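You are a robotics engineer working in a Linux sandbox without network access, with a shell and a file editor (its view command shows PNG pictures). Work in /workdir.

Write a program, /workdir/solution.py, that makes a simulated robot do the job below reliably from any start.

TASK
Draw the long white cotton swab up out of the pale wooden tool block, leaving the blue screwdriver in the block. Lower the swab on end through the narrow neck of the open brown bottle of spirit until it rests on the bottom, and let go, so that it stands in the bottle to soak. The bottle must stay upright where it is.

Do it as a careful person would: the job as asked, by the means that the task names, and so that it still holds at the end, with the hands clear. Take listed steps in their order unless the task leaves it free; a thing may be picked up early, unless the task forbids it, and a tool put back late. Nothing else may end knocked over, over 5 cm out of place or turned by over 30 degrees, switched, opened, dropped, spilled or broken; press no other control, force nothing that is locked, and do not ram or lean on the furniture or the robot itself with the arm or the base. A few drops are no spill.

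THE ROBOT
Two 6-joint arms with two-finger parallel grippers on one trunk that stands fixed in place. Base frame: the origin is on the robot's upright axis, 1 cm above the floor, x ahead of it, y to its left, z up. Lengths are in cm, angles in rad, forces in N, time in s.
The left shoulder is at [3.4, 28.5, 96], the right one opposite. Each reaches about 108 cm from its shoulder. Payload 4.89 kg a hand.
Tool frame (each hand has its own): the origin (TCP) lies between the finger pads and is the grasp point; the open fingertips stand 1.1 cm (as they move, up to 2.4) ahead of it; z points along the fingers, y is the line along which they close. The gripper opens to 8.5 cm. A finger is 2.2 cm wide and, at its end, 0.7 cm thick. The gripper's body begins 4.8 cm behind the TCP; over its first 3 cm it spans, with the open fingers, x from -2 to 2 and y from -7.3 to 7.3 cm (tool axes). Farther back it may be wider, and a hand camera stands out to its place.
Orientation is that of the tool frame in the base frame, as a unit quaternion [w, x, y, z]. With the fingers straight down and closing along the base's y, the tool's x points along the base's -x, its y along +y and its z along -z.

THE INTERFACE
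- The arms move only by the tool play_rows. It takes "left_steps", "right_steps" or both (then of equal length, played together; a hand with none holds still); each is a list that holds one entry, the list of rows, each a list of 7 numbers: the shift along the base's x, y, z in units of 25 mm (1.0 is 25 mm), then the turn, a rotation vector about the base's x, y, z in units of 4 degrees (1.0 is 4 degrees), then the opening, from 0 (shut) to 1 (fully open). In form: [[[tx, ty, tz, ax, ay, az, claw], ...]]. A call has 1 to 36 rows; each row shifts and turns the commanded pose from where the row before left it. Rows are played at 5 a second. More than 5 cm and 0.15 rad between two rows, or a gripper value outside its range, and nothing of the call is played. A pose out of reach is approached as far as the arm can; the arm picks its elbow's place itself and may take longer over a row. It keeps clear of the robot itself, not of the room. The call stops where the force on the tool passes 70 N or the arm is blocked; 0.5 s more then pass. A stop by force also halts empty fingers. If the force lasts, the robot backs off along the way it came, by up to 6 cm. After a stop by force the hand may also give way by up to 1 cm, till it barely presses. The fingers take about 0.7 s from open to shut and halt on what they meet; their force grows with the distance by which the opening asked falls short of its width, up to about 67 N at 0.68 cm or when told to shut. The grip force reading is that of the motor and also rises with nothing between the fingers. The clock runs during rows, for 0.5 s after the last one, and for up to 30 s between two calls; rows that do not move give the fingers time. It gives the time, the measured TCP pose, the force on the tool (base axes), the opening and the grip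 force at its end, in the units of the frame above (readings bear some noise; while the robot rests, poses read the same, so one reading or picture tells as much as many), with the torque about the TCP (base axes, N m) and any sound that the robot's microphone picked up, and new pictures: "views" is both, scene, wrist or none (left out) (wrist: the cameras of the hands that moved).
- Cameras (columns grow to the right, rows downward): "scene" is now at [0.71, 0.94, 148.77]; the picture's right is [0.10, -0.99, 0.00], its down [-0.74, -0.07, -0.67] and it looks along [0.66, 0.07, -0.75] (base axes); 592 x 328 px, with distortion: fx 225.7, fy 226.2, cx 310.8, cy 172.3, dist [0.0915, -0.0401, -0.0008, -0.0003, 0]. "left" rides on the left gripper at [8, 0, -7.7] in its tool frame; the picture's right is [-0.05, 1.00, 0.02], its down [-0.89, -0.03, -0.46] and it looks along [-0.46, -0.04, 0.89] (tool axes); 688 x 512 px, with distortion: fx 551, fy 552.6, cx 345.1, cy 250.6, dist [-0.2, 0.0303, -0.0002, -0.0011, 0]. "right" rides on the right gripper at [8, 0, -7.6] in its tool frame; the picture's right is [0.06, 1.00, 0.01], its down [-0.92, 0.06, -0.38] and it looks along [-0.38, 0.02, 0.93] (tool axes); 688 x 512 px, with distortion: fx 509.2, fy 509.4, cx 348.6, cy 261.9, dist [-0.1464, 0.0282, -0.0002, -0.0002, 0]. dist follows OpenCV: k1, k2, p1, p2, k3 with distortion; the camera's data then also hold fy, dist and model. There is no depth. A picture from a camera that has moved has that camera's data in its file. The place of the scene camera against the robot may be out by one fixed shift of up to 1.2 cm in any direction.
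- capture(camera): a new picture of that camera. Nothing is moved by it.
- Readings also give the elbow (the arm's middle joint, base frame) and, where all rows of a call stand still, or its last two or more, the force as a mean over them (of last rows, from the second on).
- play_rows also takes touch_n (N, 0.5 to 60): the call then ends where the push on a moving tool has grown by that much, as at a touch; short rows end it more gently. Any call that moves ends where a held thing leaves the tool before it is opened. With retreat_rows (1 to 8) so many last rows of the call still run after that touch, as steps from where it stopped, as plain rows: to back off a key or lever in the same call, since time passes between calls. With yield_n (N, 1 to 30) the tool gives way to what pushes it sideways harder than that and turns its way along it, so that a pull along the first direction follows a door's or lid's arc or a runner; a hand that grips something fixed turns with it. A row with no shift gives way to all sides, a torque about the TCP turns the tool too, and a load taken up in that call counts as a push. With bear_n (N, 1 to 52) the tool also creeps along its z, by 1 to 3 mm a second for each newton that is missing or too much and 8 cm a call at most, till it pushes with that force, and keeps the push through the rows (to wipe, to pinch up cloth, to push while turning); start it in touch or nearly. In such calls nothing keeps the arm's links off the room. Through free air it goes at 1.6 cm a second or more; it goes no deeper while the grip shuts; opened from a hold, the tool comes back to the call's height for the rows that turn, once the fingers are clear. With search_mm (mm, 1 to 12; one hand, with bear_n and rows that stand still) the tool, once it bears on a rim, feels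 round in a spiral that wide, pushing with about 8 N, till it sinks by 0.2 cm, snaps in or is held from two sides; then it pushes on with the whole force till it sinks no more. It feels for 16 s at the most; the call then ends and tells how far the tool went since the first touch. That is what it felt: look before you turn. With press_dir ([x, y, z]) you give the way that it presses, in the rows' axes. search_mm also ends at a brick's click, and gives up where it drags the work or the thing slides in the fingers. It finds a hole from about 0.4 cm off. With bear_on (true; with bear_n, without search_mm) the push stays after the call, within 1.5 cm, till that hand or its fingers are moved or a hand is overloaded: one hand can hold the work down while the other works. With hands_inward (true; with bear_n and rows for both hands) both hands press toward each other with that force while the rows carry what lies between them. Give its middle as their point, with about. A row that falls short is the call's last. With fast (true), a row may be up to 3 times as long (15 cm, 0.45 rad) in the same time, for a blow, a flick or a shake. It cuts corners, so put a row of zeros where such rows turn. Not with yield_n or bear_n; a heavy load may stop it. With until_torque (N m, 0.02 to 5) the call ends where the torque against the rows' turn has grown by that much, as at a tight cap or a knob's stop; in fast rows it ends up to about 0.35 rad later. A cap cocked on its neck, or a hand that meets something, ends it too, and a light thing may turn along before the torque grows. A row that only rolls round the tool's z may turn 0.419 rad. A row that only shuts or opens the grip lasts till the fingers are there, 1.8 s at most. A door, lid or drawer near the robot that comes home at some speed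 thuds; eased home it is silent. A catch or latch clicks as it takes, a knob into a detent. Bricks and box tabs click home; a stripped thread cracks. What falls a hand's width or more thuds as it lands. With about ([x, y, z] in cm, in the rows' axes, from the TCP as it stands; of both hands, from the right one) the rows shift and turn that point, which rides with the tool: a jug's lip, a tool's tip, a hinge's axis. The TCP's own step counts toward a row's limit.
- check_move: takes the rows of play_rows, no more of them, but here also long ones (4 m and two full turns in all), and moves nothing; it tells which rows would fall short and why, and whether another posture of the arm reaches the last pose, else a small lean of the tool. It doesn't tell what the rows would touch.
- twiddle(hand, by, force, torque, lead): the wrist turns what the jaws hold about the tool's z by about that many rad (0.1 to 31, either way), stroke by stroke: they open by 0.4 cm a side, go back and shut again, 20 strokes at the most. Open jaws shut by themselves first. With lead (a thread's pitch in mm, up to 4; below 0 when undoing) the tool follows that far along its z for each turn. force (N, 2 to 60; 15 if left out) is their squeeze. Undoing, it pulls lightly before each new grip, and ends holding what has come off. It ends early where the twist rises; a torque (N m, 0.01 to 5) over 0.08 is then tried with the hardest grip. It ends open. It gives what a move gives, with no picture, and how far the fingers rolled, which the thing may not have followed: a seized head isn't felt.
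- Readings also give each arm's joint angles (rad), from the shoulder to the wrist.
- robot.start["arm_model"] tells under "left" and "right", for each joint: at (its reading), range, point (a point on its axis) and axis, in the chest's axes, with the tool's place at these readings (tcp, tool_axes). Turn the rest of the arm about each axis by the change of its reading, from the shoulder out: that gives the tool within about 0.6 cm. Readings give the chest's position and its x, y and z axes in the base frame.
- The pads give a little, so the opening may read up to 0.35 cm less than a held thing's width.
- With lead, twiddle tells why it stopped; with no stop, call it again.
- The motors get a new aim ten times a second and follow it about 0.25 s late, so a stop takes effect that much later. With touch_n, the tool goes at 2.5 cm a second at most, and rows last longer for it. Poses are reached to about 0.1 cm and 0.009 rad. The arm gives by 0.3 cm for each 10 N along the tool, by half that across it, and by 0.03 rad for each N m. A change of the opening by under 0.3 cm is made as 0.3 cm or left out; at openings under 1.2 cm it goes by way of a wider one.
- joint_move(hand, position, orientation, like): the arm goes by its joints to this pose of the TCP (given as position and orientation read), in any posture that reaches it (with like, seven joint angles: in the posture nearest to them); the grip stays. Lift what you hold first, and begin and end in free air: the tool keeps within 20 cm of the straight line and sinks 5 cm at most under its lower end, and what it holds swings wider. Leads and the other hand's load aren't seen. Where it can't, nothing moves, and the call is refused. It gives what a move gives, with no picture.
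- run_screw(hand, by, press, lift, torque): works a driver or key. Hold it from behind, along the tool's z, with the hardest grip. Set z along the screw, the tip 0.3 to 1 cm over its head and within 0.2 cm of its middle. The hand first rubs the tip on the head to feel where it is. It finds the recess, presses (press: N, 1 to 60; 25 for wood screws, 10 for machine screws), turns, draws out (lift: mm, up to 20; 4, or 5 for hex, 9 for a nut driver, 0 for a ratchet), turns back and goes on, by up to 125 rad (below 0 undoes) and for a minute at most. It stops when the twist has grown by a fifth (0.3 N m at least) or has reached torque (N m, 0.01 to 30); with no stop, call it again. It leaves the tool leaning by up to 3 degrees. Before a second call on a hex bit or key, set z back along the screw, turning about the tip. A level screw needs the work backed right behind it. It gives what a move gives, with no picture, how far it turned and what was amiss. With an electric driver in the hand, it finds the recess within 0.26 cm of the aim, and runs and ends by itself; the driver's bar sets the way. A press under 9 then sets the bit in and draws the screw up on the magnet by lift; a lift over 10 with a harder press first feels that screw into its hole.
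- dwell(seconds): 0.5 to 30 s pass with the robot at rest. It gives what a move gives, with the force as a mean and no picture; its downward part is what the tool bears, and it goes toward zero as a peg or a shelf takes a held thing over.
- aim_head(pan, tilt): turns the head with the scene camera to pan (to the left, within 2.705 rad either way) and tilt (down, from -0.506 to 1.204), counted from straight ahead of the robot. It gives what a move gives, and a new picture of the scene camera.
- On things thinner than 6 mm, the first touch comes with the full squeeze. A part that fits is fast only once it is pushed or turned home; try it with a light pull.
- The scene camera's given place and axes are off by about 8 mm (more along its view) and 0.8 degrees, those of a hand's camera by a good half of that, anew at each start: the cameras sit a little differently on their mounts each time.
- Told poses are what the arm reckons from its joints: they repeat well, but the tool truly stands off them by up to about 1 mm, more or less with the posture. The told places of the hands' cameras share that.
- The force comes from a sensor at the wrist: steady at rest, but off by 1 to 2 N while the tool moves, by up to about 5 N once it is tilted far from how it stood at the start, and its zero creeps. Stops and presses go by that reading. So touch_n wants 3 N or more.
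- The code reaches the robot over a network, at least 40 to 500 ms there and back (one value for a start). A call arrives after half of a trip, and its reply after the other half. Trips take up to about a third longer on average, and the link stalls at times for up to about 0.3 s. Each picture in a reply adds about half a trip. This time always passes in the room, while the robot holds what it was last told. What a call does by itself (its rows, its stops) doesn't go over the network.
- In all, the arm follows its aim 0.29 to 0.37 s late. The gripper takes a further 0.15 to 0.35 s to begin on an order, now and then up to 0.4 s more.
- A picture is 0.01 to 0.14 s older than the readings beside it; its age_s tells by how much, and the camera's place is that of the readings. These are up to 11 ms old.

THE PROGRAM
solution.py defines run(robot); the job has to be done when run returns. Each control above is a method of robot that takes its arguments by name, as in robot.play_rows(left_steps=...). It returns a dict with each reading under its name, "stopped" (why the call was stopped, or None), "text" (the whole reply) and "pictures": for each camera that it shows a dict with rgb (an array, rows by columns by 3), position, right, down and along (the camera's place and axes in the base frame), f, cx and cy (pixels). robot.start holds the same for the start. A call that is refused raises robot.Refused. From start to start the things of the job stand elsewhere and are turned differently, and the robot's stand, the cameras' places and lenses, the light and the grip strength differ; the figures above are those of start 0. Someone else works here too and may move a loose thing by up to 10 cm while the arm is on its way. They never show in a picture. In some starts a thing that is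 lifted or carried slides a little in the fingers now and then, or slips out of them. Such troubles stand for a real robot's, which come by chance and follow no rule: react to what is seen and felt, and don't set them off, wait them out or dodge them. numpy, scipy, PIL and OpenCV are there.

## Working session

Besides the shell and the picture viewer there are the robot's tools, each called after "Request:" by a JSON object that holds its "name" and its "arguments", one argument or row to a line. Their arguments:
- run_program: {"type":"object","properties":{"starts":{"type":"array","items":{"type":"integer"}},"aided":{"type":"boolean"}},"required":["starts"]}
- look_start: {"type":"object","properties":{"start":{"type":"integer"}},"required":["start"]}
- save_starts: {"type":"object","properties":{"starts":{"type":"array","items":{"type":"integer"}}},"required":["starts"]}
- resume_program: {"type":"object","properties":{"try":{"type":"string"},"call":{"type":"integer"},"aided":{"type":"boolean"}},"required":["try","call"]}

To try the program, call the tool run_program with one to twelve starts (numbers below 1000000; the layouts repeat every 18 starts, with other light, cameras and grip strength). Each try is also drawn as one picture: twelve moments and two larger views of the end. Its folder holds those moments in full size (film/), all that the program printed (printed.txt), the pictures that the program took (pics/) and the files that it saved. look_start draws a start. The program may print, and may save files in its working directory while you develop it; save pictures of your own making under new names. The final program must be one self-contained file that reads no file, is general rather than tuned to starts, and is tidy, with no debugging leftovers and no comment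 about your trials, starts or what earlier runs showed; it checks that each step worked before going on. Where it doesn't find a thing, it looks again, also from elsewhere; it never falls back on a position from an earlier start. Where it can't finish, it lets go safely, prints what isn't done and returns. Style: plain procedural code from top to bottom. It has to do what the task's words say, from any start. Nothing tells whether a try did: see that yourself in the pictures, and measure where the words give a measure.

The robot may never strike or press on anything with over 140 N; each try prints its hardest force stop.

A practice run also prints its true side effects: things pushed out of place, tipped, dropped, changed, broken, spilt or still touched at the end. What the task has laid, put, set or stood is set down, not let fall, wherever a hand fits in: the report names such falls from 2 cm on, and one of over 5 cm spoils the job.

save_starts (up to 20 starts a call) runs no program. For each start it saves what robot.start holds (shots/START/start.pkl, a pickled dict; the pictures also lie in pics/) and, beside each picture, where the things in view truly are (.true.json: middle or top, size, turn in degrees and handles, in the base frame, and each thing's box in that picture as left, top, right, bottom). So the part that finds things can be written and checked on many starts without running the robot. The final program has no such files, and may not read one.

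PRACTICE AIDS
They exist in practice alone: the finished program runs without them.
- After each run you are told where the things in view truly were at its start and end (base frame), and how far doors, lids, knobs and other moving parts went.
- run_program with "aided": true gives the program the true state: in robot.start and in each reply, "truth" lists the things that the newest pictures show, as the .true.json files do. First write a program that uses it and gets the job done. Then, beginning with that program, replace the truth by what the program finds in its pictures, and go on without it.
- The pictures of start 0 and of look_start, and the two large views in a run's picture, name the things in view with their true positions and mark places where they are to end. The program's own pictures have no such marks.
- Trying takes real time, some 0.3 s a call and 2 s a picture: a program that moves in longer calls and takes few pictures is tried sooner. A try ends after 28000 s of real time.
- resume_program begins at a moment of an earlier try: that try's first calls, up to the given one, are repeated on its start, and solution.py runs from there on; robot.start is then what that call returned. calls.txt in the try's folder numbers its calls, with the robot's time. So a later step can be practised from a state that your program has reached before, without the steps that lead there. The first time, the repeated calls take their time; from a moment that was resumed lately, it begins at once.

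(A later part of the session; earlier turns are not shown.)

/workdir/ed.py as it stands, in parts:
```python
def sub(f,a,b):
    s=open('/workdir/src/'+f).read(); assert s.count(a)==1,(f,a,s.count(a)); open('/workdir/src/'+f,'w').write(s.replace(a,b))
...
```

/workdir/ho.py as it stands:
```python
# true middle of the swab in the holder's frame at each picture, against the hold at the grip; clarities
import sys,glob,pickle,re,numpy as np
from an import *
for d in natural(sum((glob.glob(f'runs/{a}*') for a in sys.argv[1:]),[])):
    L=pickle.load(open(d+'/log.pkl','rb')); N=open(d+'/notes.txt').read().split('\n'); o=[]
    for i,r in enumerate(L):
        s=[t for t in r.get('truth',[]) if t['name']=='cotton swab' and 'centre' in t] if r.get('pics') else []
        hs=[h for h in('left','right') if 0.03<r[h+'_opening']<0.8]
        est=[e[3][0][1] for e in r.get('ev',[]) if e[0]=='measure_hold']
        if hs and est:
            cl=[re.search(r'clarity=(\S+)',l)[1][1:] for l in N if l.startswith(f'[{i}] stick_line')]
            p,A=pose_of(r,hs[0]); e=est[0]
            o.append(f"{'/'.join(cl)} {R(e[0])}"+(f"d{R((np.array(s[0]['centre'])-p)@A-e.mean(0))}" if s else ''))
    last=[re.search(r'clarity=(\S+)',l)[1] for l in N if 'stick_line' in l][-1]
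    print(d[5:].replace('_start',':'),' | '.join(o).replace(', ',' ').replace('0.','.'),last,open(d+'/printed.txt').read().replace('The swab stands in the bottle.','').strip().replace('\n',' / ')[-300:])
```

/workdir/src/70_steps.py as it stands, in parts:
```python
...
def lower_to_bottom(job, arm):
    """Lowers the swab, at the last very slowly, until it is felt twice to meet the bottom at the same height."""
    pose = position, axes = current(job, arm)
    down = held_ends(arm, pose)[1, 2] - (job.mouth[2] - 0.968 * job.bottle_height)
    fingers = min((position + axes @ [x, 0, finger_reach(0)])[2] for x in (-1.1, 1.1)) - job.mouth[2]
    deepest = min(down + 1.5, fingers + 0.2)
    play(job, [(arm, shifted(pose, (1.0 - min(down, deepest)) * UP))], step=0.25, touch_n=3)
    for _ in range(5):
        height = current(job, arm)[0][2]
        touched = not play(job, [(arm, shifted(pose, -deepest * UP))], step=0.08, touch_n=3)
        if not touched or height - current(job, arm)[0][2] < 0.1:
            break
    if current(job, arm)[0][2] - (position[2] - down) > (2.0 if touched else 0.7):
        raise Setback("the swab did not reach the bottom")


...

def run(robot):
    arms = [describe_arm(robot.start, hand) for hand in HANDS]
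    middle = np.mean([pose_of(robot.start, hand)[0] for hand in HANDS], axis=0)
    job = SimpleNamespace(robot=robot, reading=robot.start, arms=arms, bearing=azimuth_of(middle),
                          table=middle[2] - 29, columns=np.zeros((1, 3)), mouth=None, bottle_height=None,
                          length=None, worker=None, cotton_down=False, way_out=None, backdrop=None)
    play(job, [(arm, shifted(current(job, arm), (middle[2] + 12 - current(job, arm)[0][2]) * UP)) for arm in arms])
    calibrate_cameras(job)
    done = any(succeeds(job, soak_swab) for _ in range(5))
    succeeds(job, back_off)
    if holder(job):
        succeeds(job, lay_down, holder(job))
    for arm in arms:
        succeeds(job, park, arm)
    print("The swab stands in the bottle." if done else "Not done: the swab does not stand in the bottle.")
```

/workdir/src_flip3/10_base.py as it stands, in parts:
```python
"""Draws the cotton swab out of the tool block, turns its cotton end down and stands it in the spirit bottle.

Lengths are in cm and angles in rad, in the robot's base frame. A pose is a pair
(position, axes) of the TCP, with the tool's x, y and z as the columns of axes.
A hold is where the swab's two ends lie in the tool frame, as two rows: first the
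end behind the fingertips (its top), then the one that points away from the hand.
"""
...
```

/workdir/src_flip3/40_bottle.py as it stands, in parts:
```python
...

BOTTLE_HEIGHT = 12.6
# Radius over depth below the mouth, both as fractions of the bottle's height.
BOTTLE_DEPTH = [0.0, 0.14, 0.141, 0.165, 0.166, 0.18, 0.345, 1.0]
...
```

Request:
{"name": "run_program", "arguments": {
  "starts": [171,172,173,174,175,176,177,178,179,180,181,188]
}}

```text
start 171: the program ran to its end; ended at 185 s after 62 calls; force stops 0; side effects: none; picture: runs/029_start171/film.png
truly, at the start (base frame, cm): cotton swab middle [87.2, 7.3, 79.9], turned 126.0 degrees; spirit bottle top [82.8, -17.8, 72.6], turned -105.0 degrees; spirit bottle middle [82.8, -17.8, 78.3], turned -105.0 degrees; book middle [73.1, -2.0, 82.7], turned 35.0 degrees; yellow polishing cloth middle [66.7, 43.1, 72.3], its own corners [[53.6, 43.4, 72.3], [66.0, 30.3, 72.3], [79.2, 42.7, 72.3], [66.8, 55.8, 72.3]], 100% lying open; toothbrush middle [84.6, 18.4, 73.0], turned 22.0 degrees; spirit bottle cap middle [99.0, -29.7, 73.0], turned 6.0 degrees; book middle [107.2, -20.5, 82.9], turned 150.0 degrees; small screwdriver middle [94.3, 13.3, 78.5], turned -34.0 degrees; felt polishing block middle [83.9, 41.1, 73.5], turned -35.0 degrees; wooden tool block middle [90.5, 10.6, 74.1], turned -54.0 degrees
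truly, at the end (base frame, cm): cotton swab middle [83.2, -17.4, 79.8], turned 74.0 degrees; spirit bottle top [82.8, -17.8, 72.6], turned -105.0 degrees
The swab stands in the bottle.

start 172: the program ran to its end; ended at 176 s after 55 calls; force stops 0; side effects: none; picture: runs/029_start172/film.png
truly, at the start (base frame, cm): cotton swab middle [85.8, 14.1, 77.4], turned 123.0 degrees; spirit bottle top [91.9, -12.4, 70.4], turned -105.0 degrees; book middle [67.6, 16.6, 80.0], turned -171.0 degrees; yellow polishing cloth middle [62.5, 46.3, 70.1], its own corners [[50.0, 45.4, 70.1], [62.9, 34.0, 70.1], [74.4, 46.9, 70.1], [61.5, 58.3, 70.1]], 100% lying open; felt polishing block middle [79.5, 44.9, 71.2], turned -79.0 degrees; toothbrush middle [82.4, 29.2, 70.8], turned 78.0 degrees; polish tin lid middle [80.1, 54.3, 71.5], turned -93.0 degrees; metal polish tin middle [80.1, 54.3, 70.8], turned -93.0 degrees; filling cradle middle [88.8, 42.3, 71.2], turned -42.0 degrees; magnifying glass middle [87.8, 54.9, 120.1], turned -30.0 degrees; spirit bottle middle [91.9, -12.4, 75.8], turned -105.0 degrees; fuel can spout middle [82.8, 69.0, 80.7], turned to -0.0 degrees (shut 0.0, open 90.0); brass barley lighter middle [86.9, 60.9, 74.2], turned -50.0 degrees; small screwdriver middle [92.8, 19.6, 76.0], turned -37.0 degrees; black enamel lighter snuffer lid middle [94.0, 54.3, 76.8], turned to -0.0 degrees (shut 0.0, open 95.0); ribbed steel lighter middle [90.9, 57.8, 74.2], turned -38.0 degrees
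truly, at the end (base frame, cm): cotton swab middle [92.4, -12.5, 77.3], turned 125.0 degrees; spirit bottle top [91.9, -12.4, 70.4], turned -105.0 degrees; book middle [67.6, 16.6, 80.0], turned -171.0 degrees
truly, parts that move: fuel can spout turns from 0 (shut) to 90 (open) degrees: -0 at the start, -0 to -0 on the way, -0 at the end; black enamel lighter snuffer lid turns from 0 (shut) to 95 (open) degrees: -0 at the start, -0 to -0 on the way, -0 at the end
The swab stands in the bottle.

start 173: the program ran to its end; ended at 200 s after 58 calls; force stops 0; side effects: none; picture: runs/029_start173/film.png
truly, at the start (base frame, cm): cotton swab middle [84.1, 9.8, 77.6], turned 130.0 degrees; spirit bottle top [72.7, -12.0, 70.4], turned -57.0 degrees; spirit bottle middle [72.7, -12.0, 76.0], turned -57.0 degrees; pen pot middle [67.4, 5.3, 74.7], turned 136.0 degrees; book middle [91.8, -9.9, 79.8], turned -54.0 degrees; small screwdriver middle [90.5, 16.2, 76.2], turned -30.0 degrees; yellow polishing cloth middle [64.7, 43.8, 70.1], its own corners [[51.9, 44.4, 70.2], [63.7, 31.4, 70.1], [76.8, 43.1, 70.2], [65.1, 56.1, 70.2]], 100% lying open; toothbrush middle [85.5, 23.7, 70.8], turned 10.0 degrees; felt polishing block middle [81.7, 41.2, 71.3], turned -50.0 degrees; wooden tool block middle [87.1, 13.3, 71.9], turned -50.0 degrees; magnifying glass middle [91.3, 49.6, 120.9], turned -36.0 degrees; filling cradle middle [90.9, 36.7, 71.3], turned -48.0 degrees; spirit bottle cap middle [94.3, -26.5, 70.8], turned -76.0 degrees; polish tin lid middle [87.4, 45.5, 71.8], turned -48.0 degrees; metal polish tin middle [87.4, 45.5, 71.0], turned -48.0 degrees; glass soaking dish middle [97.5, 30.7, 72.2], turned -48.0 degrees
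truly, at the end (base frame, cm): cotton swab middle [72.3, -12.0, 77.5], turned -9.0 degrees; spirit bottle top [72.7, -12.0, 70.4], turned -57.0 degrees; magnifying glass middle [91.3, 49.6, 120.9], turned -36.0 degrees
The swab stands in the bottle.

start 174: the program ran to its end; ended at 204 s after 61 calls; force stops 0; side effects: none; picture: runs/029_start174/film.png
truly, at the start (base frame, cm): cotton swab middle [87.3, 1.5, 85.8], turned 147.0 degrees; spirit bottle top [93.4, -14.1, 78.0], turned -38.0 degrees; book middle [74.4, -10.1, 87.5], turned 112.0 degrees; yellow polishing cloth middle [65.3, 41.6, 77.6], its own corners [[51.4, 43.0, 77.7], [63.5, 28.0, 77.7], [78.5, 40.1, 77.7], [66.5, 55.0, 77.7]], 100% lying open; toothbrush middle [86.3, 16.6, 78.4], turned 20.0 degrees; small screwdriver middle [92.0, 10.2, 84.3], turned -13.0 degrees; felt polishing block middle [83.6, 37.3, 78.9], turned -10.0 degrees; wooden tool block middle [89.3, 6.1, 79.6], turned -33.0 degrees
truly, at the end (base frame, cm): cotton swab middle [93.0, -14.2, 85.7], turned 35.0 degrees; spirit bottle top [93.4, -14.1, 78.0], turned -38.0 degrees
truly, parts that move: chrome diamond lighter snuffer lid turns from 0 (shut) to 95 (open) degrees: -0 at the start, -0 to -0 on the way, -0 at the end; chrome diamond lighter roller turns from 0 (shut) to 360 (open) degrees: 0 at the start, 0 to 0 on the way, 0 at the end
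The swab stands in the bottle.

start 175: the program ran to its end; ended at 186 s after 59 calls; force stops 0; side effects: none; picture: runs/029_start175/film.png
truly, at the start (base frame, cm): cotton swab middle [90.0, 7.9, 80.3], turned 121.0 degrees; spirit bottle top [84.9, -5.8, 73.0], turned -145.0 degrees; book middle [74.5, 16.1, 83.3], turned 105.0 degrees; yellow polishing cloth middle [70.4, 43.7, 72.6], its own corners [[57.3, 44.1, 72.7], [69.5, 30.8, 72.7], [82.9, 43.1, 72.7], [70.7, 56.3, 72.7]], 100% lying open; felt polishing block middle [87.5, 40.9, 73.9], turned -75.0 degrees; spirit bottle middle [84.9, -5.8, 78.7], turned -145.0 degrees; filling cradle middle [94.1, 33.3, 73.9], turned -3.0 degrees; toothbrush middle [95.2, 19.7, 73.3], turned 28.0 degrees; small screwdriver middle [97.5, 13.3, 78.9], turned -39.0 degrees; wooden tool block middle [93.5, 10.9, 74.5], turned -59.0 degrees; polish tin lid middle [91.0, 49.0, 74.3], turned -26.0 degrees; metal polish tin middle [91.0, 49.0, 73.5], turned -26.0 degrees
truly, at the end (base frame, cm): cotton swab middle [85.2, -5.5, 80.2], turned 117.0 degrees; spirit bottle top [84.9, -5.8, 73.0], turned -145.0 degrees; book middle [74.5, 16.1, 83.3], turned 105.0 degrees
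The swab stands in the bottle.

start 176: the program ran to its end; ended at 174 s after 58 calls; force stops 0; side effects: none; picture: runs/029_start176/film.png
truly, at the start (base frame, cm): cotton swab middle [88.0, 6.6, 90.6], turned 128.0 degrees; spirit bottle top [85.3, -29.1, 82.4], turned 114.0 degrees; spirit bottle middle [85.3, -29.1, 88.7], turned 114.0 degrees; spirit bottle cap middle [98.1, -33.6, 82.8], turned -61.0 degrees
truly, at the end (base frame, cm): cotton swab middle [85.7, -29.5, 90.4], turned 96.0 degrees; spirit bottle top [85.3, -29.1, 82.4], turned 114.0 degrees
The swab stands in the bottle.

start 177: the program ran to its end; ended at 174 s after 59 calls; force stops 0; side effects: none; picture: runs/029_start177/film.png
truly, at the start (base frame, cm): spirit bottle top [75.8, -17.5, 71.2], turned 94.0 degrees; spirit bottle middle [75.8, -17.5, 76.8], turned 94.0 degrees; spirit bottle cap middle [92.3, -34.0, 71.6], turned -20.0 degrees; pen pot middle [80.1, 21.4, 75.6], turned 33.0 degrees; yellow polishing cloth middle [66.8, 37.9, 70.9], its own corners [[54.0, 39.2, 70.9], [65.2, 25.4, 70.9], [79.1, 36.6, 70.9], [67.9, 50.4, 70.9]], 100% lying open; book middle [97.4, -18.7, 81.8], turned 36.0 degrees; toothbrush middle [85.0, 14.6, 71.6], turned 35.0 degrees; felt polishing block middle [83.4, 34.4, 72.1], turned 2.0 degrees
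truly, at the end (base frame, cm): cotton swab middle [76.2, -17.3, 78.3], turned 111.0 degrees; spirit bottle top [75.8, -17.5, 71.2], turned 94.0 degrees; magnifying glass middle [94.1, 42.5, 122.3], turned -39.0 degrees
The swab stands in the bottle.

start 178: the program ran to its end; ended at 181 s after 56 calls; force stops 0; side effects: none; picture: runs/029_start178/film.png
truly, at the start (base frame, cm): cotton swab middle [90.7, 21.9, 86.5], turned 135.0 degrees; spirit bottle top [92.5, -8.0, 78.6], turned -149.0 degrees; yellow polishing cloth middle [62.7, 56.5, 78.3], its own corners [[48.7, 54.8, 78.3], [63.9, 42.8, 78.3], [76.0, 58.0, 78.3], [60.8, 69.9, 78.3]], 100% lying open; toothbrush middle [86.9, 36.6, 79.1], turned 51.0 degrees; felt polishing block middle [82.5, 56.7, 79.5], turned -33.0 degrees
truly, at the end (base frame, cm): cotton swab middle [92.6, -7.9, 86.3], turned 10.0 degrees; spirit bottle top [92.5, -8.0, 78.6], turned -149.0 degrees
The swab stands in the bottle.

start 179: the program ran to its end; ended at 167 s after 57 calls; force stops 0; side effects: none; picture: runs/029_start179/film.png
truly, at the start (base frame, cm): cotton swab middle [92.6, 23.8, 77.9], turned 126.0 degrees; spirit bottle top [98.4, 12.1, 70.8], turned 13.0 degrees; book middle [68.3, 25.4, 80.8], turned -83.0 degrees; yellow polishing cloth middle [67.2, 54.3, 70.5], its own corners [[54.6, 52.7, 70.5], [68.4, 41.9, 70.5], [79.3, 55.7, 70.5], [65.5, 66.5, 70.5]], 100% lying open; toothbrush middle [90.4, 33.9, 71.2], turned 52.0 degrees; felt polishing block middle [83.7, 54.8, 71.7], turned -44.0 degrees
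truly, at the end (base frame, cm): cotton swab middle [98.1, 11.9, 77.8], turned 76.0 degrees; spirit bottle top [98.4, 12.1, 70.8], turned 13.0 degrees; book middle [68.3, 25.4, 80.8], turned -83.0 degrees; magnifying glass middle [92.3, 64.5, 121.1], turned -26.0 degrees
truly, parts that move: chrome diamond lighter snuffer lid turns from 0 (shut) to 95 (open) degrees: -0 at the start, -0 to -0 on the way, -0 at the end; chrome diamond lighter roller turns from 0 (shut) to 360 (open) degrees: 0 at the start, 0 to 0 on the way, 0 at the end
The swab stands in the bottle.

start 180: the program ran to its end; ended at 189 s after 58 calls; force stops 0; side effects: none; picture: runs/029_start180/film.png
truly, at the start (base frame, cm): spirit bottle top [84.0, -14.1, 77.5], turned -106.0 degrees; spirit bottle middle [84.0, -14.1, 83.6], turned -106.0 degrees; yellow polishing cloth middle [66.9, 43.0, 77.2], its own corners [[52.9, 43.4, 77.2], [66.1, 29.3, 77.2], [80.3, 42.5, 77.2], [67.1, 56.6, 77.2]], 100% lying open; toothbrush middle [86.5, 13.9, 78.0], turned 60.0 degrees; felt polishing block middle [85.8, 40.2, 78.3], turned -48.0 degrees
truly, at the end (base frame, cm): cotton swab middle [83.6, -14.2, 85.2], turned 105.0 degrees; spirit bottle top [84.0, -14.1, 77.5], turned -106.0 degrees
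The swab stands in the bottle.

start 181: the program ran to its end; ended at 171 s after 58 calls; force stops 0; side effects: none; picture: runs/029_start181/film.png
truly, at the start (base frame, cm): cotton swab middle [90.6, 4.4, 80.6], turned 117.0 degrees; spirit bottle top [77.8, -15.5, 73.3], turned -53.0 degrees; spirit bottle middle [77.8, -15.5, 78.9], turned -53.0 degrees; spirit bottle cap middle [100.8, -33.1, 73.7], turned -77.0 degrees; yellow polishing cloth middle [72.5, 41.0, 73.0], its own corners [[59.6, 42.1, 73.0], [71.0, 28.3, 73.0], [84.9, 39.8, 73.0], [73.4, 53.5, 73.0]], 100% lying open
truly, at the end (base frame, cm): cotton swab middle [78.1, -15.2, 80.5], turned 114.0 degrees; spirit bottle top [77.8, -15.5, 73.3], turned -53.0 degrees
truly, parts that move: black enamel lighter snuffer lid turns from 0 (shut) to 95 (open) degrees: -0 at the start, -0 to -0 on the way, -0 at the end
The swab stands in the bottle.

start 188: the program ran to its end; ended at 214 s after 64 calls; force stops 0; side effects: none; picture: runs/029_start188/film.png
truly, at the start (base frame, cm): spirit bottle top [65.8, -94.0, 80.0], turned 132.0 degrees; book middle [53.4, -60.3, 89.9], turned -4.0 degrees; yellow polishing cloth middle [76.5, -7.8, 79.7], its own corners [[65.6, 1.6, 79.7], [67.0, -18.1, 79.7], [86.8, -16.7, 79.7], [85.3, 2.9, 79.7]], 100% lying open; wooden tool block middle [74.9, -51.9, 81.7], turned -68.0 degrees; felt polishing block middle [90.0, -23.2, 80.9], turned -123.0 degrees; small screwdriver middle [79.6, -50.0, 86.5], turned -48.0 degrees
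truly, at the end (base frame, cm): cotton swab middle [66.3, -94.0, 87.9], turned -26.0 degrees; spirit bottle top [65.8, -94.0, 80.0], turned 132.0 degrees; book middle [53.4, -60.3, 89.9], turned -4.0 degrees
truly, parts that move: chrome diamond lighter snuffer lid turns from 0 (shut) to 95 (open) degrees: -0 at the start, -0 to -0 on the way, -0 at the end; chrome diamond lighter roller turns from 0 (shut) to 360 (open) degrees: 0 at the start, 0 to 0 on the way, 0 at the end
The swab stands in the bottle.
```

```bash
cd /workdir && python3 ho.py 029 | sed 's/\[[^]]*\]//g'; python3 ho2.py 029; grep -h cpu runs/029*/notes.txt | tr '\n' ' '; sed -n '/^# -* looking the table/,/^def note_bottle/p;/^# -* taking the swab/,/^def hold_pose/p' src/70_steps.py; grep -n '#' src/*.py | grep -v -- '-----'
```

```text
029:171 .59/.83  | .98/.58  | .78/.78  | .64/.71  0.91 
029:172 .70/.76  | .63/.82  | .63/.80  | .87/.66  0.92 
029:173 .63/.62  | .90/.81  | .98/.56  | .97/.76  0.91 
029:174 .58/.89  | .00/.34  | .83/.81  | .96/.84  1.00 
029:175 .73/.84  | .99/.77  | .83/.91  | .71/.73  0.65 
029:176 .87/.83  | .00/.94  | .98/.98  | .94/.97  1.00 
029:177 .39/.73  | .99/.89  | .90/.85  | .00/.64  1.00 
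029:178 .67/.75  | .66/.89  | .91/.61  | .74/.78  0.83 
029:179 .62/.75  | .66/.80  | .94/.65  | .88/.72  0.88 
029:180 .76/.89  | .99/.30  | .98/.94  | .97/.98  1.00 
029:181 .57/.73  | .00/.66  | .92/.89  | .97/.75  0.98 
029:188 .75/.98  | .81/.83  | .96/.98  | .88/.99  0.95 
029:171 F0.9 F0.6 z88.9/0.4 z87.6/0.7s z87.6/1.1s
029:172 F2.2 F0.8 z86.0/0.9 z84.5/1.4s z84.5/1.1s
029:173 F0.9 F0.5 z86.5/0.8 z84.8/0.9s z84.8/0.8s
029:174 F1.7 F0.6 z95.5/0.8 z93.8/1.1s z93.8/0.7s
029:175 F0.8 F1.2 z89.1/0.4 z87.9/0.9s z87.9/0.5s
029:176 F2.0 F0.6 z100.3/0.2 z99.0/0.6s z99.0/0.2s
029:177 F1.0 F2.4 z87.5/0.0 z86.0/0.2s z86.0/0.4s
029:178 F2.7 F1.0 z95.7/-0.3 z94.1/0.0s z94.1/0.1s
029:179 F1.3 F1.1 z86.2/1.9 z85.1/1.4s z85.1/1.7s
029:180 F0.9 F2.9 z95.0/1.6 z93.6/1.7s z93.6/1.9s
029:181 F1.6 F1.6 z89.7/0.2 z88.3/0.5s z88.3/1.2s
029:188 F1.4 F1.3 z97.0/0.7 z96.3/1.1s z96.3/1.2s
[62] cpu 11 [55] cpu 12 [58] cpu 12 [61] cpu 13 [59] cpu 12 [58] cpu 10 [59] cpu 11 [56] cpu 11 [57] cpu 12 [58] cpu 12 [58] cpu 12 [64] cpu 17 # ---------------------------------------------------------------- looking the table over

def stereo_views(job, focus):
    """Three pictures of the table around focus from each hand, taken a few centimetres apart."""
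    ahead = heading(azimuth_of(focus))
    poses = []
    for arm in job.arms:
        aside = np.sign(arm.base[1]) * np.cross(UP, ahead)
        eye, target = focus - 41 * ahead + 18 * aside + 52 * UP, focus + 5 * aside
        home = arm.base * [1, 1, 0] + 45 * heading(np.clip(azimuth_of(focus - arm.base), -1, 1)) + (focus[2] + 46) * UP
        options = (look_pose(arm, place, target) for place in np.linspace(eye, home, 30))
        poses.append(next((pose for pose in options if arm_shape(arm, pose)[1] > 3), look_pose(arm, home, target)))
    order = 1 if azimuth_of(focus) > azimuth_of(sum(current(job, arm)[0] for arm in job.arms)) else -1
    for arm, pose in list(zip(job.arms, poses))[::order]:
        succeeds(job, travel, arm, pose)
    triples = [[view] for view in look(job, job.arms)]
    for right, down in ((4, 0), (0, -4)):
        moves = [(first.arm, shifted(first.pose, first.axes @ [right * np.sign(first.arm.base[1]), down, 0]))
                 for first, *_ in triples]
        play(job, moves, step=1.5, views="wrist")
        for arm, triple in zip(job.arms, triples):
            triple.append(make_view(arm, job.reading))
    return triples


def note_bottle(job, mouth):
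# ---------------------------------------------------------------- taking the swab

HOVER = 2.5             # height of the swab's lower end over the mouth before it goes in
PINCH = np.array([-0.3, 0.0, 1.4])      # where the stick lies between the pads, in the tool frame


def slant_hold(tilt, overhang, length):
    """The hold of a swab that is gripped at overhang from its upper end, with the fingers at tilt to it.

    The stick runs aslant out to the pads' tips: square across them it would roll toward the palm.
    """
    axis = tool_axes(0, tilt).T @ UP
    top = PINCH + overhang * axis
    return np.array([top, top - length * axis])


def hold_pose(held, end, axis, azimuth):
src/20_camera.py:3:BLACK = 2.4             # every tone inside a picture is above this
src/40_bottle.py:4:# Radius over depth below the mouth, both as fractions of the bottle's height.
src/50_swab.py:3:HEAD_MIDDLE = 0.6       # from the swab's cotton end to where the cotton is thickest
src/70_steps.py:71:HOVER = 2.5             # height of the swab's lower end over the mouth before it goes in
src/70_steps.py:72:PINCH = np.array([-0.3, 0.0, 1.4])      # where the stick lies between the pads, in the tool frame
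src/70_steps.py:199:STAND_OFF = 9.0         # how far an empty hand keeps back from the swab while the other one moves it
```

```bash
cd /workdir && python3 - <<'E'
from ed import *
sub('70_steps.py','''HOVER = 2.5             # height''','''HOVER = 2.5                             # height''')
sub('70_steps.py','0.968 * job.bottle_height','BOTTLE_FLOOR * job.bottle_height')
sub('40_bottle.py','''BOTTLE_HEIGHT = 12.6
''','''BOTTLE_HEIGHT = 12.6    # nominal; the true height is measured against the table
BOTTLE_FLOOR = 0.968    # depth of the inner bottom, as a fraction of the height
''')
sub('70_steps.py','''def run(robot):
''','''def run(robot):
    """Does the job in up to five attempts. The hands' first places hint where to look for the table."""
''')
sub('10_base.py','''"""Draws the cotton swab out of the tool block, turns its cotton end down and stands it in the spirit bottle.

''','''"""Draws the cotton swab out of the tool block, turns its cotton end down and stands it in the spirit bottle.

The hands' cameras map the table and find both things. One hand, the worker, draws the swab
and sets it down; the other one helps to turn it over and then watches it go into the neck.

''')
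E
sh build.sh final; awk 'length>120{print FILENAME": "FNR": "length}' solution.py; grep -n 'open(\|pickle\|truth\|import' solution.py; tail -5 solution.py; md5sum solution.py; cp solution.py solution_final.py
```

```text
11:from itertools import combinations, product
12:from types import SimpleNamespace
14:import cv2
15:import numpy as np
16:from scipy import ndimage
17:from scipy.optimize import least_squares
18:from scipy.spatial.distance import cdist
19:from scipy.spatial.transform import Rotation
    if holder(job):
        succeeds(job, lay_down, holder(job))
    for arm in arms:
        succeeds(job, park, arm)
    print("The swab stands in the bottle." if done else "Not done: the swab does not stand in the bottle.")
956b95ef95589c96e1396e51b03cb45e  solution.py
```

Request:
{"name": "run_program", "arguments": {
  "starts": [200,201,202,203,204,205,206,207,208,209,210,211]
}}

```text
start 200: the program ran to its end; ended at 187 s after 58 calls; force stops 0; side effects: none; picture: runs/030_start200/film.png
truly, at the start (base frame, cm): cotton swab middle [88.5, -0.5, 79.3], turned 131.0 degrees; spirit bottle top [74.8, -4.8, 72.1], turned -31.0 degrees; book middle [84.7, -21.6, 81.3], turned -171.0 degrees; yellow polishing cloth middle [69.0, 36.1, 71.8], its own corners [[56.2, 37.4, 71.8], [67.3, 23.6, 71.8], [81.2, 34.6, 71.8], [70.2, 48.5, 71.8]], 100% lying open; felt polishing block middle [85.7, 32.2, 72.9], turned -71.0 degrees; polish tin lid middle [89.7, 39.9, 73.3], turned -13.0 degrees; metal polish tin middle [89.7, 39.9, 72.5], turned -13.0 degrees; brass barley lighter snuffer lid middle [96.0, 46.7, 78.7], turned to -0.0 degrees (shut 0.0, open 95.0); magnifying glass middle [96.2, 40.3, 123.1], turned -40.0 degrees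; spirit bottle middle [74.8, -4.8, 77.7], turned -31.0 degrees; spirit bottle cap middle [93.9, -38.2, 72.4], turned -52.0 degrees; ribbed steel lighter snuffer lid middle [99.4, 42.7, 78.7], turned to -0.0 degrees (shut 0.0, open 95.0); brass barley lighter roller middle [96.3, 47.4, 76.9], turned to 0.0 degrees (shut 0.0, open 360.0); brass barley lighter middle [96.4, 46.5, 76.0], turned -60.0 degrees; ribbed steel lighter roller middle [99.5, 43.5, 76.9], turned to 0.0 degrees (shut 0.0, open 360.0); filling cradle middle [96.2, 28.5, 73.0], turned -57.0 degrees
truly, at the end (base frame, cm): cotton swab middle [74.6, -4.6, 79.1], turned -13.0 degrees; spirit bottle top [74.8, -4.8, 72.1], turned -31.0 degrees; magnifying glass middle [96.2, 40.3, 123.1], turned -40.0 degrees
truly, parts that move: brass barley lighter snuffer lid turns from 0 (shut) to 95 (open) degrees: -0 at the start, -0 to -0 on the way, -0 at the end; ribbed steel lighter snuffer lid turns from 0 (shut) to 95 (open) degrees: -0 at the start, -0 to -0 on the way, -0 at the end; brass barley lighter roller turns from 0 (shut) to 360 (open) degrees: 0 at the start, 0 to 0 on the way, 0 at the end; ribbed steel lighter roller turns from 0 (shut) to 360 (open) degrees: 0 at the start, 0 to 0 on the way, 0 at the end; fuel can spout turns from 0 (shut) to 90 (open) degrees: -0 at the start, -0 to -0 on the way, -0 at the end; chrome diamond lighter snuffer lid turns from 0 (shut) to 95 (open) degrees: -0 at the start, -0 to -0 on the way, -0 at the end
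The swab stands in the bottle.

start 201: the program ran to its end; ended at 187 s after 56 calls; force stops 0; side effects: none; picture: runs/030_start201/film.png
truly, at the start (base frame, cm): cotton swab middle [84.4, 9.5, 90.6], turned 122.0 degrees; spirit bottle top [79.9, -6.5, 82.4], turned -17.0 degrees; spirit bottle middle [79.9, -6.5, 88.8], turned -17.0 degrees; toothbrush middle [81.9, 25.8, 82.9], turned 71.0 degrees; yellow polishing cloth middle [57.9, 47.2, 82.1], its own corners [[43.3, 46.6, 82.1], [58.0, 32.9, 82.1], [71.8, 47.6, 82.1], [57.1, 61.3, 82.1]], 100% lying open; small screwdriver middle [92.7, 15.7, 89.0], turned -38.0 degrees; felt polishing block middle [78.1, 45.5, 83.3], turned -53.0 degrees; wooden tool block middle [88.3, 13.0, 84.1], turned -58.0 degrees
truly, at the end (base frame, cm): cotton swab middle [80.4, -6.6, 90.5], turned -4.0 degrees; spirit bottle top [79.9, -6.5, 82.4], turned -17.0 degrees
truly, parts that move: black enamel lighter snuffer lid turns from 0 (shut) to 95 (open) degrees: -0 at the start, -0 to -0 on the way, -0 at the end
The swab stands in the bottle.

start 202: the program ran to its end; ended at 192 s after 56 calls; force stops 0; side effects: none; picture: runs/030_start202/film.png
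truly, at the start (base frame, cm): spirit bottle top [96.5, -21.8, 80.8], turned 4.0 degrees; toothbrush middle [86.8, 17.0, 81.3], turned 5.0 degrees; yellow polishing cloth middle [68.5, 42.9, 80.4], its own corners [[53.9, 44.3, 80.5], [66.6, 28.7, 80.4], [82.3, 41.4, 80.5], [69.7, 57.0, 80.4]], 100% lying open; book middle [74.6, -10.1, 91.0], turned -162.0 degrees; small screwdriver middle [96.0, 9.5, 87.4], turned -14.0 degrees; felt polishing block middle [88.2, 38.3, 81.8], turned -36.0 degrees; wooden tool block middle [93.1, 5.3, 82.5], turned -34.0 degrees; filling cradle middle [97.5, 32.4, 81.8], turned -46.0 degrees
truly, at the end (base frame, cm): cotton swab middle [96.2, -22.2, 88.8], turned 114.0 degrees; spirit bottle top [96.5, -21.8, 80.8], turned 4.0 degrees
The swab stands in the bottle.

start 203: the program ran to its end; ended at 186 s after 58 calls; force stops 0; side effects: none; picture: runs/030_start203/film.png
truly, at the start (base frame, cm): spirit bottle top [92.5, -35.0, 74.0], turned -100.0 degrees; yellow polishing cloth middle [75.5, 35.6, 73.7], its own corners [[62.4, 37.0, 73.7], [73.6, 22.8, 73.7], [87.9, 34.0, 73.7], [76.7, 48.2, 73.7]], 100% lying open
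truly, at the end (base frame, cm): cotton swab middle [92.1, -35.0, 81.3], turned 93.0 degrees; spirit bottle top [92.5, -35.0, 74.0], turned -100.0 degrees
truly, parts that move: black enamel lighter snuffer lid turns from 0 (shut) to 95 (open) degrees: -0 at the start, -0 to -0 on the way, -0 at the end
The swab stands in the bottle.

start 204: the program ran to its end; ended at 177 s after 56 calls; force stops 0; side effects: none; picture: runs/030_start204/film.png
truly, at the start (base frame, cm): cotton swab middle [88.6, 22.6, 87.2], turned 126.0 degrees; spirit bottle top [84.7, 1.7, 79.2], turned 119.0 degrees; book middle [67.5, 20.1, 88.9], turned 156.0 degrees; toothbrush middle [83.7, 36.2, 79.7], turned 41.0 degrees; yellow polishing cloth middle [60.2, 56.5, 78.8], its own corners [[46.0, 55.1, 78.9], [61.1, 42.6, 78.8], [73.8, 57.7, 78.9], [58.6, 70.2, 78.9]], 100% lying open; felt polishing block middle [80.0, 55.4, 80.2], turned -31.0 degrees; small screwdriver middle [96.2, 29.1, 85.6], turned -34.0 degrees; wooden tool block middle [92.2, 26.2, 80.9], turned -54.0 degrees; filling cradle middle [90.3, 52.9, 80.3], turned -40.0 degrees; spirit bottle middle [84.7, 1.7, 85.4], turned 119.0 degrees; polish tin lid middle [85.0, 62.1, 80.5], turned -40.0 degrees; metal polish tin middle [85.0, 62.1, 79.7], turned -40.0 degrees; glass soaking dish middle [99.0, 47.9, 80.9], turned -44.0 degrees
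truly, at the end (base frame, cm): cotton swab middle [85.1, 1.4, 87.0], turned -26.0 degrees; spirit bottle top [84.7, 1.7, 79.2], turned 119.0 degrees; book middle [67.5, 20.1, 88.9], turned 156.0 degrees
The swab stands in the bottle.

start 205: the program ran to its end; ended at 178 s after 58 calls; force stops 0; side effects: none; picture: runs/030_start205/film.png
truly, at the start (base frame, cm): cotton swab middle [90.3, 1.6, 87.8], turned 141.0 degrees; spirit bottle top [76.4, -1.5, 79.8], turned -115.0 degrees; pen pot middle [70.2, 21.4, 84.5], turned -177.0 degrees; book middle [92.4, -15.9, 91.9], turned -45.0 degrees; spirit bottle middle [76.4, -1.5, 86.0], turned -115.0 degrees; yellow polishing cloth middle [66.4, 42.3, 79.4], its own corners [[52.1, 43.0, 79.5], [65.3, 28.3, 79.4], [80.1, 41.5, 79.5], [66.9, 56.2, 79.4]], 100% lying open; toothbrush middle [83.9, 15.7, 80.2], turned 42.0 degrees; spirit bottle cap middle [100.1, -37.1, 80.2], turned -82.0 degrees
truly, at the end (base frame, cm): cotton swab middle [76.2, -1.8, 87.7], turned -19.0 degrees; spirit bottle top [76.4, -1.5, 79.8], turned -115.0 degrees; pen pot middle [70.2, 21.4, 84.5], turned -177.0 degrees
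The swab stands in the bottle.

start 206: the program ran to its end; ended at 202 s after 65 calls; force stops 0; side effects: none; picture: runs/030_start206/film.png
truly, at the start (base frame, cm): cotton swab middle [70.5, -54.5, 88.0], turned 111.0 degrees; spirit bottle top [65.8, -94.0, 80.0], turned 132.0 degrees; book middle [53.4, -60.3, 89.9], turned -4.0 degrees; yellow polishing cloth middle [76.5, -7.8, 79.7], its own corners [[65.6, 1.6, 79.7], [67.0, -18.1, 79.7], [86.8, -16.7, 79.7], [85.3, 2.9, 79.7]], 100% lying open
truly, at the end (base frame, cm): cotton swab middle [65.5, -93.7, 87.9], turned -20.0 degrees; spirit bottle top [65.8, -94.0, 80.0], turned 132.0 degrees; book middle [53.4, -60.3, 89.9], turned -4.0 degrees
truly, parts that move: chrome diamond lighter snuffer lid turns from 0 (shut) to 95 (open) degrees: -0 at the start, -0 to -0 on the way, -0 at the end; chrome diamond lighter roller turns from 0 (shut) to 360 (open) degrees: 0 at the start, 0 to 0 on the way, 0 at the end
The swab stands in the bottle.

start 207: the program ran to its end; ended at 195 s after 62 calls; force stops 0; side effects: none; picture: runs/030_start207/film.png
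truly, at the start (base frame, cm): cotton swab middle [87.2, 7.3, 79.9], turned 126.0 degrees; spirit bottle top [82.8, -17.8, 72.6], turned -105.0 degrees; spirit bottle middle [82.8, -17.8, 78.3], turned -105.0 degrees; book middle [73.1, -2.0, 82.7], turned 35.0 degrees; toothbrush middle [84.6, 18.4, 73.0], turned 22.0 degrees; yellow polishing cloth middle [66.7, 43.1, 72.3], its own corners [[53.6, 43.4, 72.3], [66.0, 30.3, 72.3], [79.2, 42.7, 72.3], [66.8, 55.8, 72.3]], 100% lying open; small screwdriver middle [94.3, 13.3, 78.5], turned -34.0 degrees; felt polishing block middle [83.9, 41.1, 73.5], turned -35.0 degrees; wooden tool block middle [90.5, 10.6, 74.1], turned -54.0 degrees; spirit bottle cap middle [99.0, -29.7, 73.0], turned 6.0 degrees
truly, at the end (base frame, cm): cotton swab middle [82.8, -18.1, 79.8], turned -149.0 degrees; spirit bottle top [82.8, -17.8, 72.6], turned -105.0 degrees
The swab stands in the bottle.

start 208: the program ran to its end; ended at 163 s after 55 calls; force stops 0; side effects: none; picture: runs/030_start208/film.png
truly, at the start (base frame, cm): cotton swab middle [85.8, 14.1, 77.4], turned 123.0 degrees; spirit bottle top [91.9, -12.4, 70.4], turned -105.0 degrees; book middle [67.6, 16.6, 80.0], turned -171.0 degrees; felt polishing block middle [79.5, 44.9, 71.2], turned -79.0 degrees; yellow polishing cloth middle [62.5, 46.3, 70.1], its own corners [[50.0, 45.4, 70.1], [62.9, 34.0, 70.1], [74.4, 46.9, 70.1], [61.5, 58.3, 70.1]], 100% lying open; polish tin lid middle [80.1, 54.3, 71.5], turned -93.0 degrees; pen pot middle [81.1, 68.3, 123.4], turned -42.0 degrees; metal polish tin middle [80.1, 54.3, 70.8], turned -93.0 degrees; toothbrush middle [82.4, 29.2, 70.8], turned 78.0 degrees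; filling cradle middle [88.8, 42.3, 71.2], turned -42.0 degrees; brass barley lighter snuffer lid middle [86.5, 61.1, 76.8], turned to -0.0 degrees (shut 0.0, open 95.0); ribbed steel lighter snuffer lid middle [90.4, 57.8, 76.8], turned to -0.0 degrees (shut 0.0, open 95.0); black enamel lighter snuffer lid middle [94.0, 54.3, 76.8], turned to -0.0 degrees (shut 0.0, open 95.0); trinket dish middle [103.3, 46.1, 120.3], turned -42.0 degrees; brass barley lighter middle [86.9, 60.9, 74.2], turned -50.0 degrees; ribbed steel lighter roller middle [90.4, 58.5, 75.0], turned to 0.0 degrees (shut 0.0, open 360.0)
truly, at the end (base frame, cm): cotton swab middle [92.3, -12.7, 77.3], turned 131.0 degrees; spirit bottle top [91.9, -12.4, 70.4], turned -105.0 degrees; book middle [67.6, 16.6, 80.0], turned -171.0 degrees
truly, parts that move: brass barley lighter snuffer lid turns from 0 (shut) to 95 (open) degrees: -0 at the start, -0 to -0 on the way, -0 at the end; ribbed steel lighter snuffer lid turns from 0 (shut) to 95 (open) degrees: -0 at the start, -0 to -0 on the way, -0 at the end; black enamel lighter snuffer lid turns from 0 (shut) to 95 (open) degrees: -0 at the start, -0 to -0 on the way, -0 at the end; ribbed steel lighter roller turns from 0 (shut) to 360 (open) degrees: 0 at the start, 0 to 0 on the way, 0 at the end; chrome diamond lighter snuffer lid turns from 0 (shut) to 95 (open) degrees: -0 at the start, -0 to -0 on the way, -0 at the end
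The swab stands in the bottle.

start 209: the program ran to its end; ended at 171 s after 58 calls; force stops 0; side effects: none; picture: runs/030_start209/film.png
truly, at the start (base frame, cm): spirit bottle top [72.7, -12.0, 70.4], turned -57.0 degrees; toothbrush middle [85.4, 23.7, 70.8], turned 11.0 degrees; small screwdriver middle [90.5, 16.2, 76.2], turned -30.0 degrees; yellow polishing cloth middle [64.7, 43.9, 70.1], its own corners [[51.9, 44.4, 70.2], [63.7, 31.4, 70.1], [76.8, 43.1, 70.2], [65.1, 56.2, 70.2]], 100% lying open; felt polishing block middle [81.7, 41.3, 71.3], turned -50.0 degrees; wooden tool block middle [87.1, 13.3, 71.9], turned -50.0 degrees; filling cradle middle [90.8, 36.7, 71.3], turned -48.0 degrees; spirit bottle middle [72.7, -12.0, 76.0], turned -57.0 degrees; polish tin lid middle [87.4, 45.5, 71.8], turned -48.0 degrees; metal polish tin middle [87.4, 45.5, 71.0], turned -48.0 degrees; glass soaking dish middle [97.5, 30.7, 72.2], turned -48.0 degrees; glass spirit pot middle [101.1, 23.2, 71.4], turned -48.0 degrees; brass barley lighter snuffer lid middle [93.1, 53.6, 77.0], turned to -0.0 degrees (shut 0.0, open 95.0); ribbed steel lighter middle [96.9, 49.5, 74.4], turned -48.0 degrees; magnifying glass middle [91.3, 49.6, 120.9], turned -36.0 degrees; brass barley lighter middle [93.5, 53.3, 74.4], turned -60.0 degrees
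truly, at the end (base frame, cm): cotton swab middle [72.4, -11.8, 77.5], turned -9.0 degrees; spirit bottle top [72.7, -12.0, 70.4], turned -57.0 degrees; magnifying glass middle [91.3, 49.6, 120.9], turned -36.0 degrees
truly, parts that move: brass barley lighter snuffer lid turns from 0 (shut) to 95 (open) degrees: -0 at the start, -0 to -0 on the way, -0 at the end; black enamel lighter snuffer lid turns from 0 (shut) to 95 (open) degrees: -0 at the start, -0 to -0 on the way, -0 at the end
The swab stands in the bottle.

start 210: the program ran to its end; ended at 175 s after 61 calls; force stops 0; side effects: none; picture: runs/030_start210/film.png
truly, at the start (base frame, cm): cotton swab middle [87.3, 1.5, 85.8], turned 147.0 degrees; spirit bottle top [93.4, -14.1, 78.0], turned -38.0 degrees; book middle [74.4, -10.1, 87.5], turned 112.0 degrees; yellow polishing cloth middle [65.3, 41.6, 77.6], its own corners [[51.4, 43.0, 77.7], [63.5, 28.0, 77.7], [78.5, 40.1, 77.7], [66.5, 55.0, 77.7]], 100% lying open; toothbrush middle [86.3, 16.6, 78.4], turned 20.0 degrees; small screwdriver middle [92.0, 10.2, 84.3], turned -13.0 degrees; spirit bottle middle [93.4, -14.1, 84.0], turned -38.0 degrees; felt polishing block middle [83.6, 37.3, 78.9], turned -10.0 degrees
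truly, at the end (base frame, cm): cotton swab middle [93.5, -13.7, 85.7], turned 53.0 degrees; spirit bottle top [93.4, -14.1, 78.0], turned -38.0 degrees
truly, parts that move: chrome diamond lighter snuffer lid turns from 0 (shut) to 95 (open) degrees: -0 at the start, -0 to -0 on the way, -0 at the end; chrome diamond lighter roller turns from 0 (shut) to 360 (open) degrees: 0 at the start, 0 to 0 on the way, 0 at the end
The swab stands in the bottle.

start 211: the program ran to its end; ended at 175 s after 59 calls; force stops 0; side effects: none; picture: runs/030_start211/film.png
truly, at the start (base frame, cm): spirit bottle top [84.9, -5.8, 73.0], turned -145.0 degrees; book middle [74.5, 16.1, 83.3], turned 105.0 degrees; yellow polishing cloth middle [70.4, 43.7, 72.6], its own corners [[57.3, 44.1, 72.7], [69.5, 30.8, 72.7], [82.9, 43.1, 72.7], [70.7, 56.3, 72.7]], 100% lying open; felt polishing block middle [87.5, 40.9, 73.9], turned -75.0 degrees; filling cradle middle [94.1, 33.3, 73.9], turned -3.0 degrees; small screwdriver middle [97.5, 13.3, 78.9], turned -39.0 degrees; toothbrush middle [95.2, 19.7, 73.3], turned 28.0 degrees; wooden tool block middle [93.5, 10.9, 74.5], turned -59.0 degrees; polish tin lid middle [91.0, 49.0, 74.3], turned -26.0 degrees; metal polish tin middle [91.0, 49.0, 73.5], turned -26.0 degrees; spirit bottle middle [84.9, -5.8, 78.7], turned -145.0 degrees; glass soaking dish middle [104.6, 30.8, 74.5], turned -74.0 degrees
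truly, at the end (base frame, cm): cotton swab middle [85.2, -6.1, 80.2], turned 111.0 degrees; spirit bottle top [84.9, -5.8, 73.0], turned -145.0 degrees; book middle [74.5, 16.1, 83.3], turned 105.0 degrees
The swab stands in the bottle.
```

```bash
cd /workdir && md5sum solution.py solution_final.py && wc -l solution.py && ls runs | tail -15
```

```text
956b95ef95589c96e1396e51b03cb45e  solution.py
956b95ef95589c96e1396e51b03cb45e  solution_final.py
1286 solution.py
029_start180
029_start181
029_start188
030_start200
030_start201
030_start202
030_start203
030_start204
030_start205
030_start206
030_start207
030_start208
030_start209
030_start210
030_start211
```

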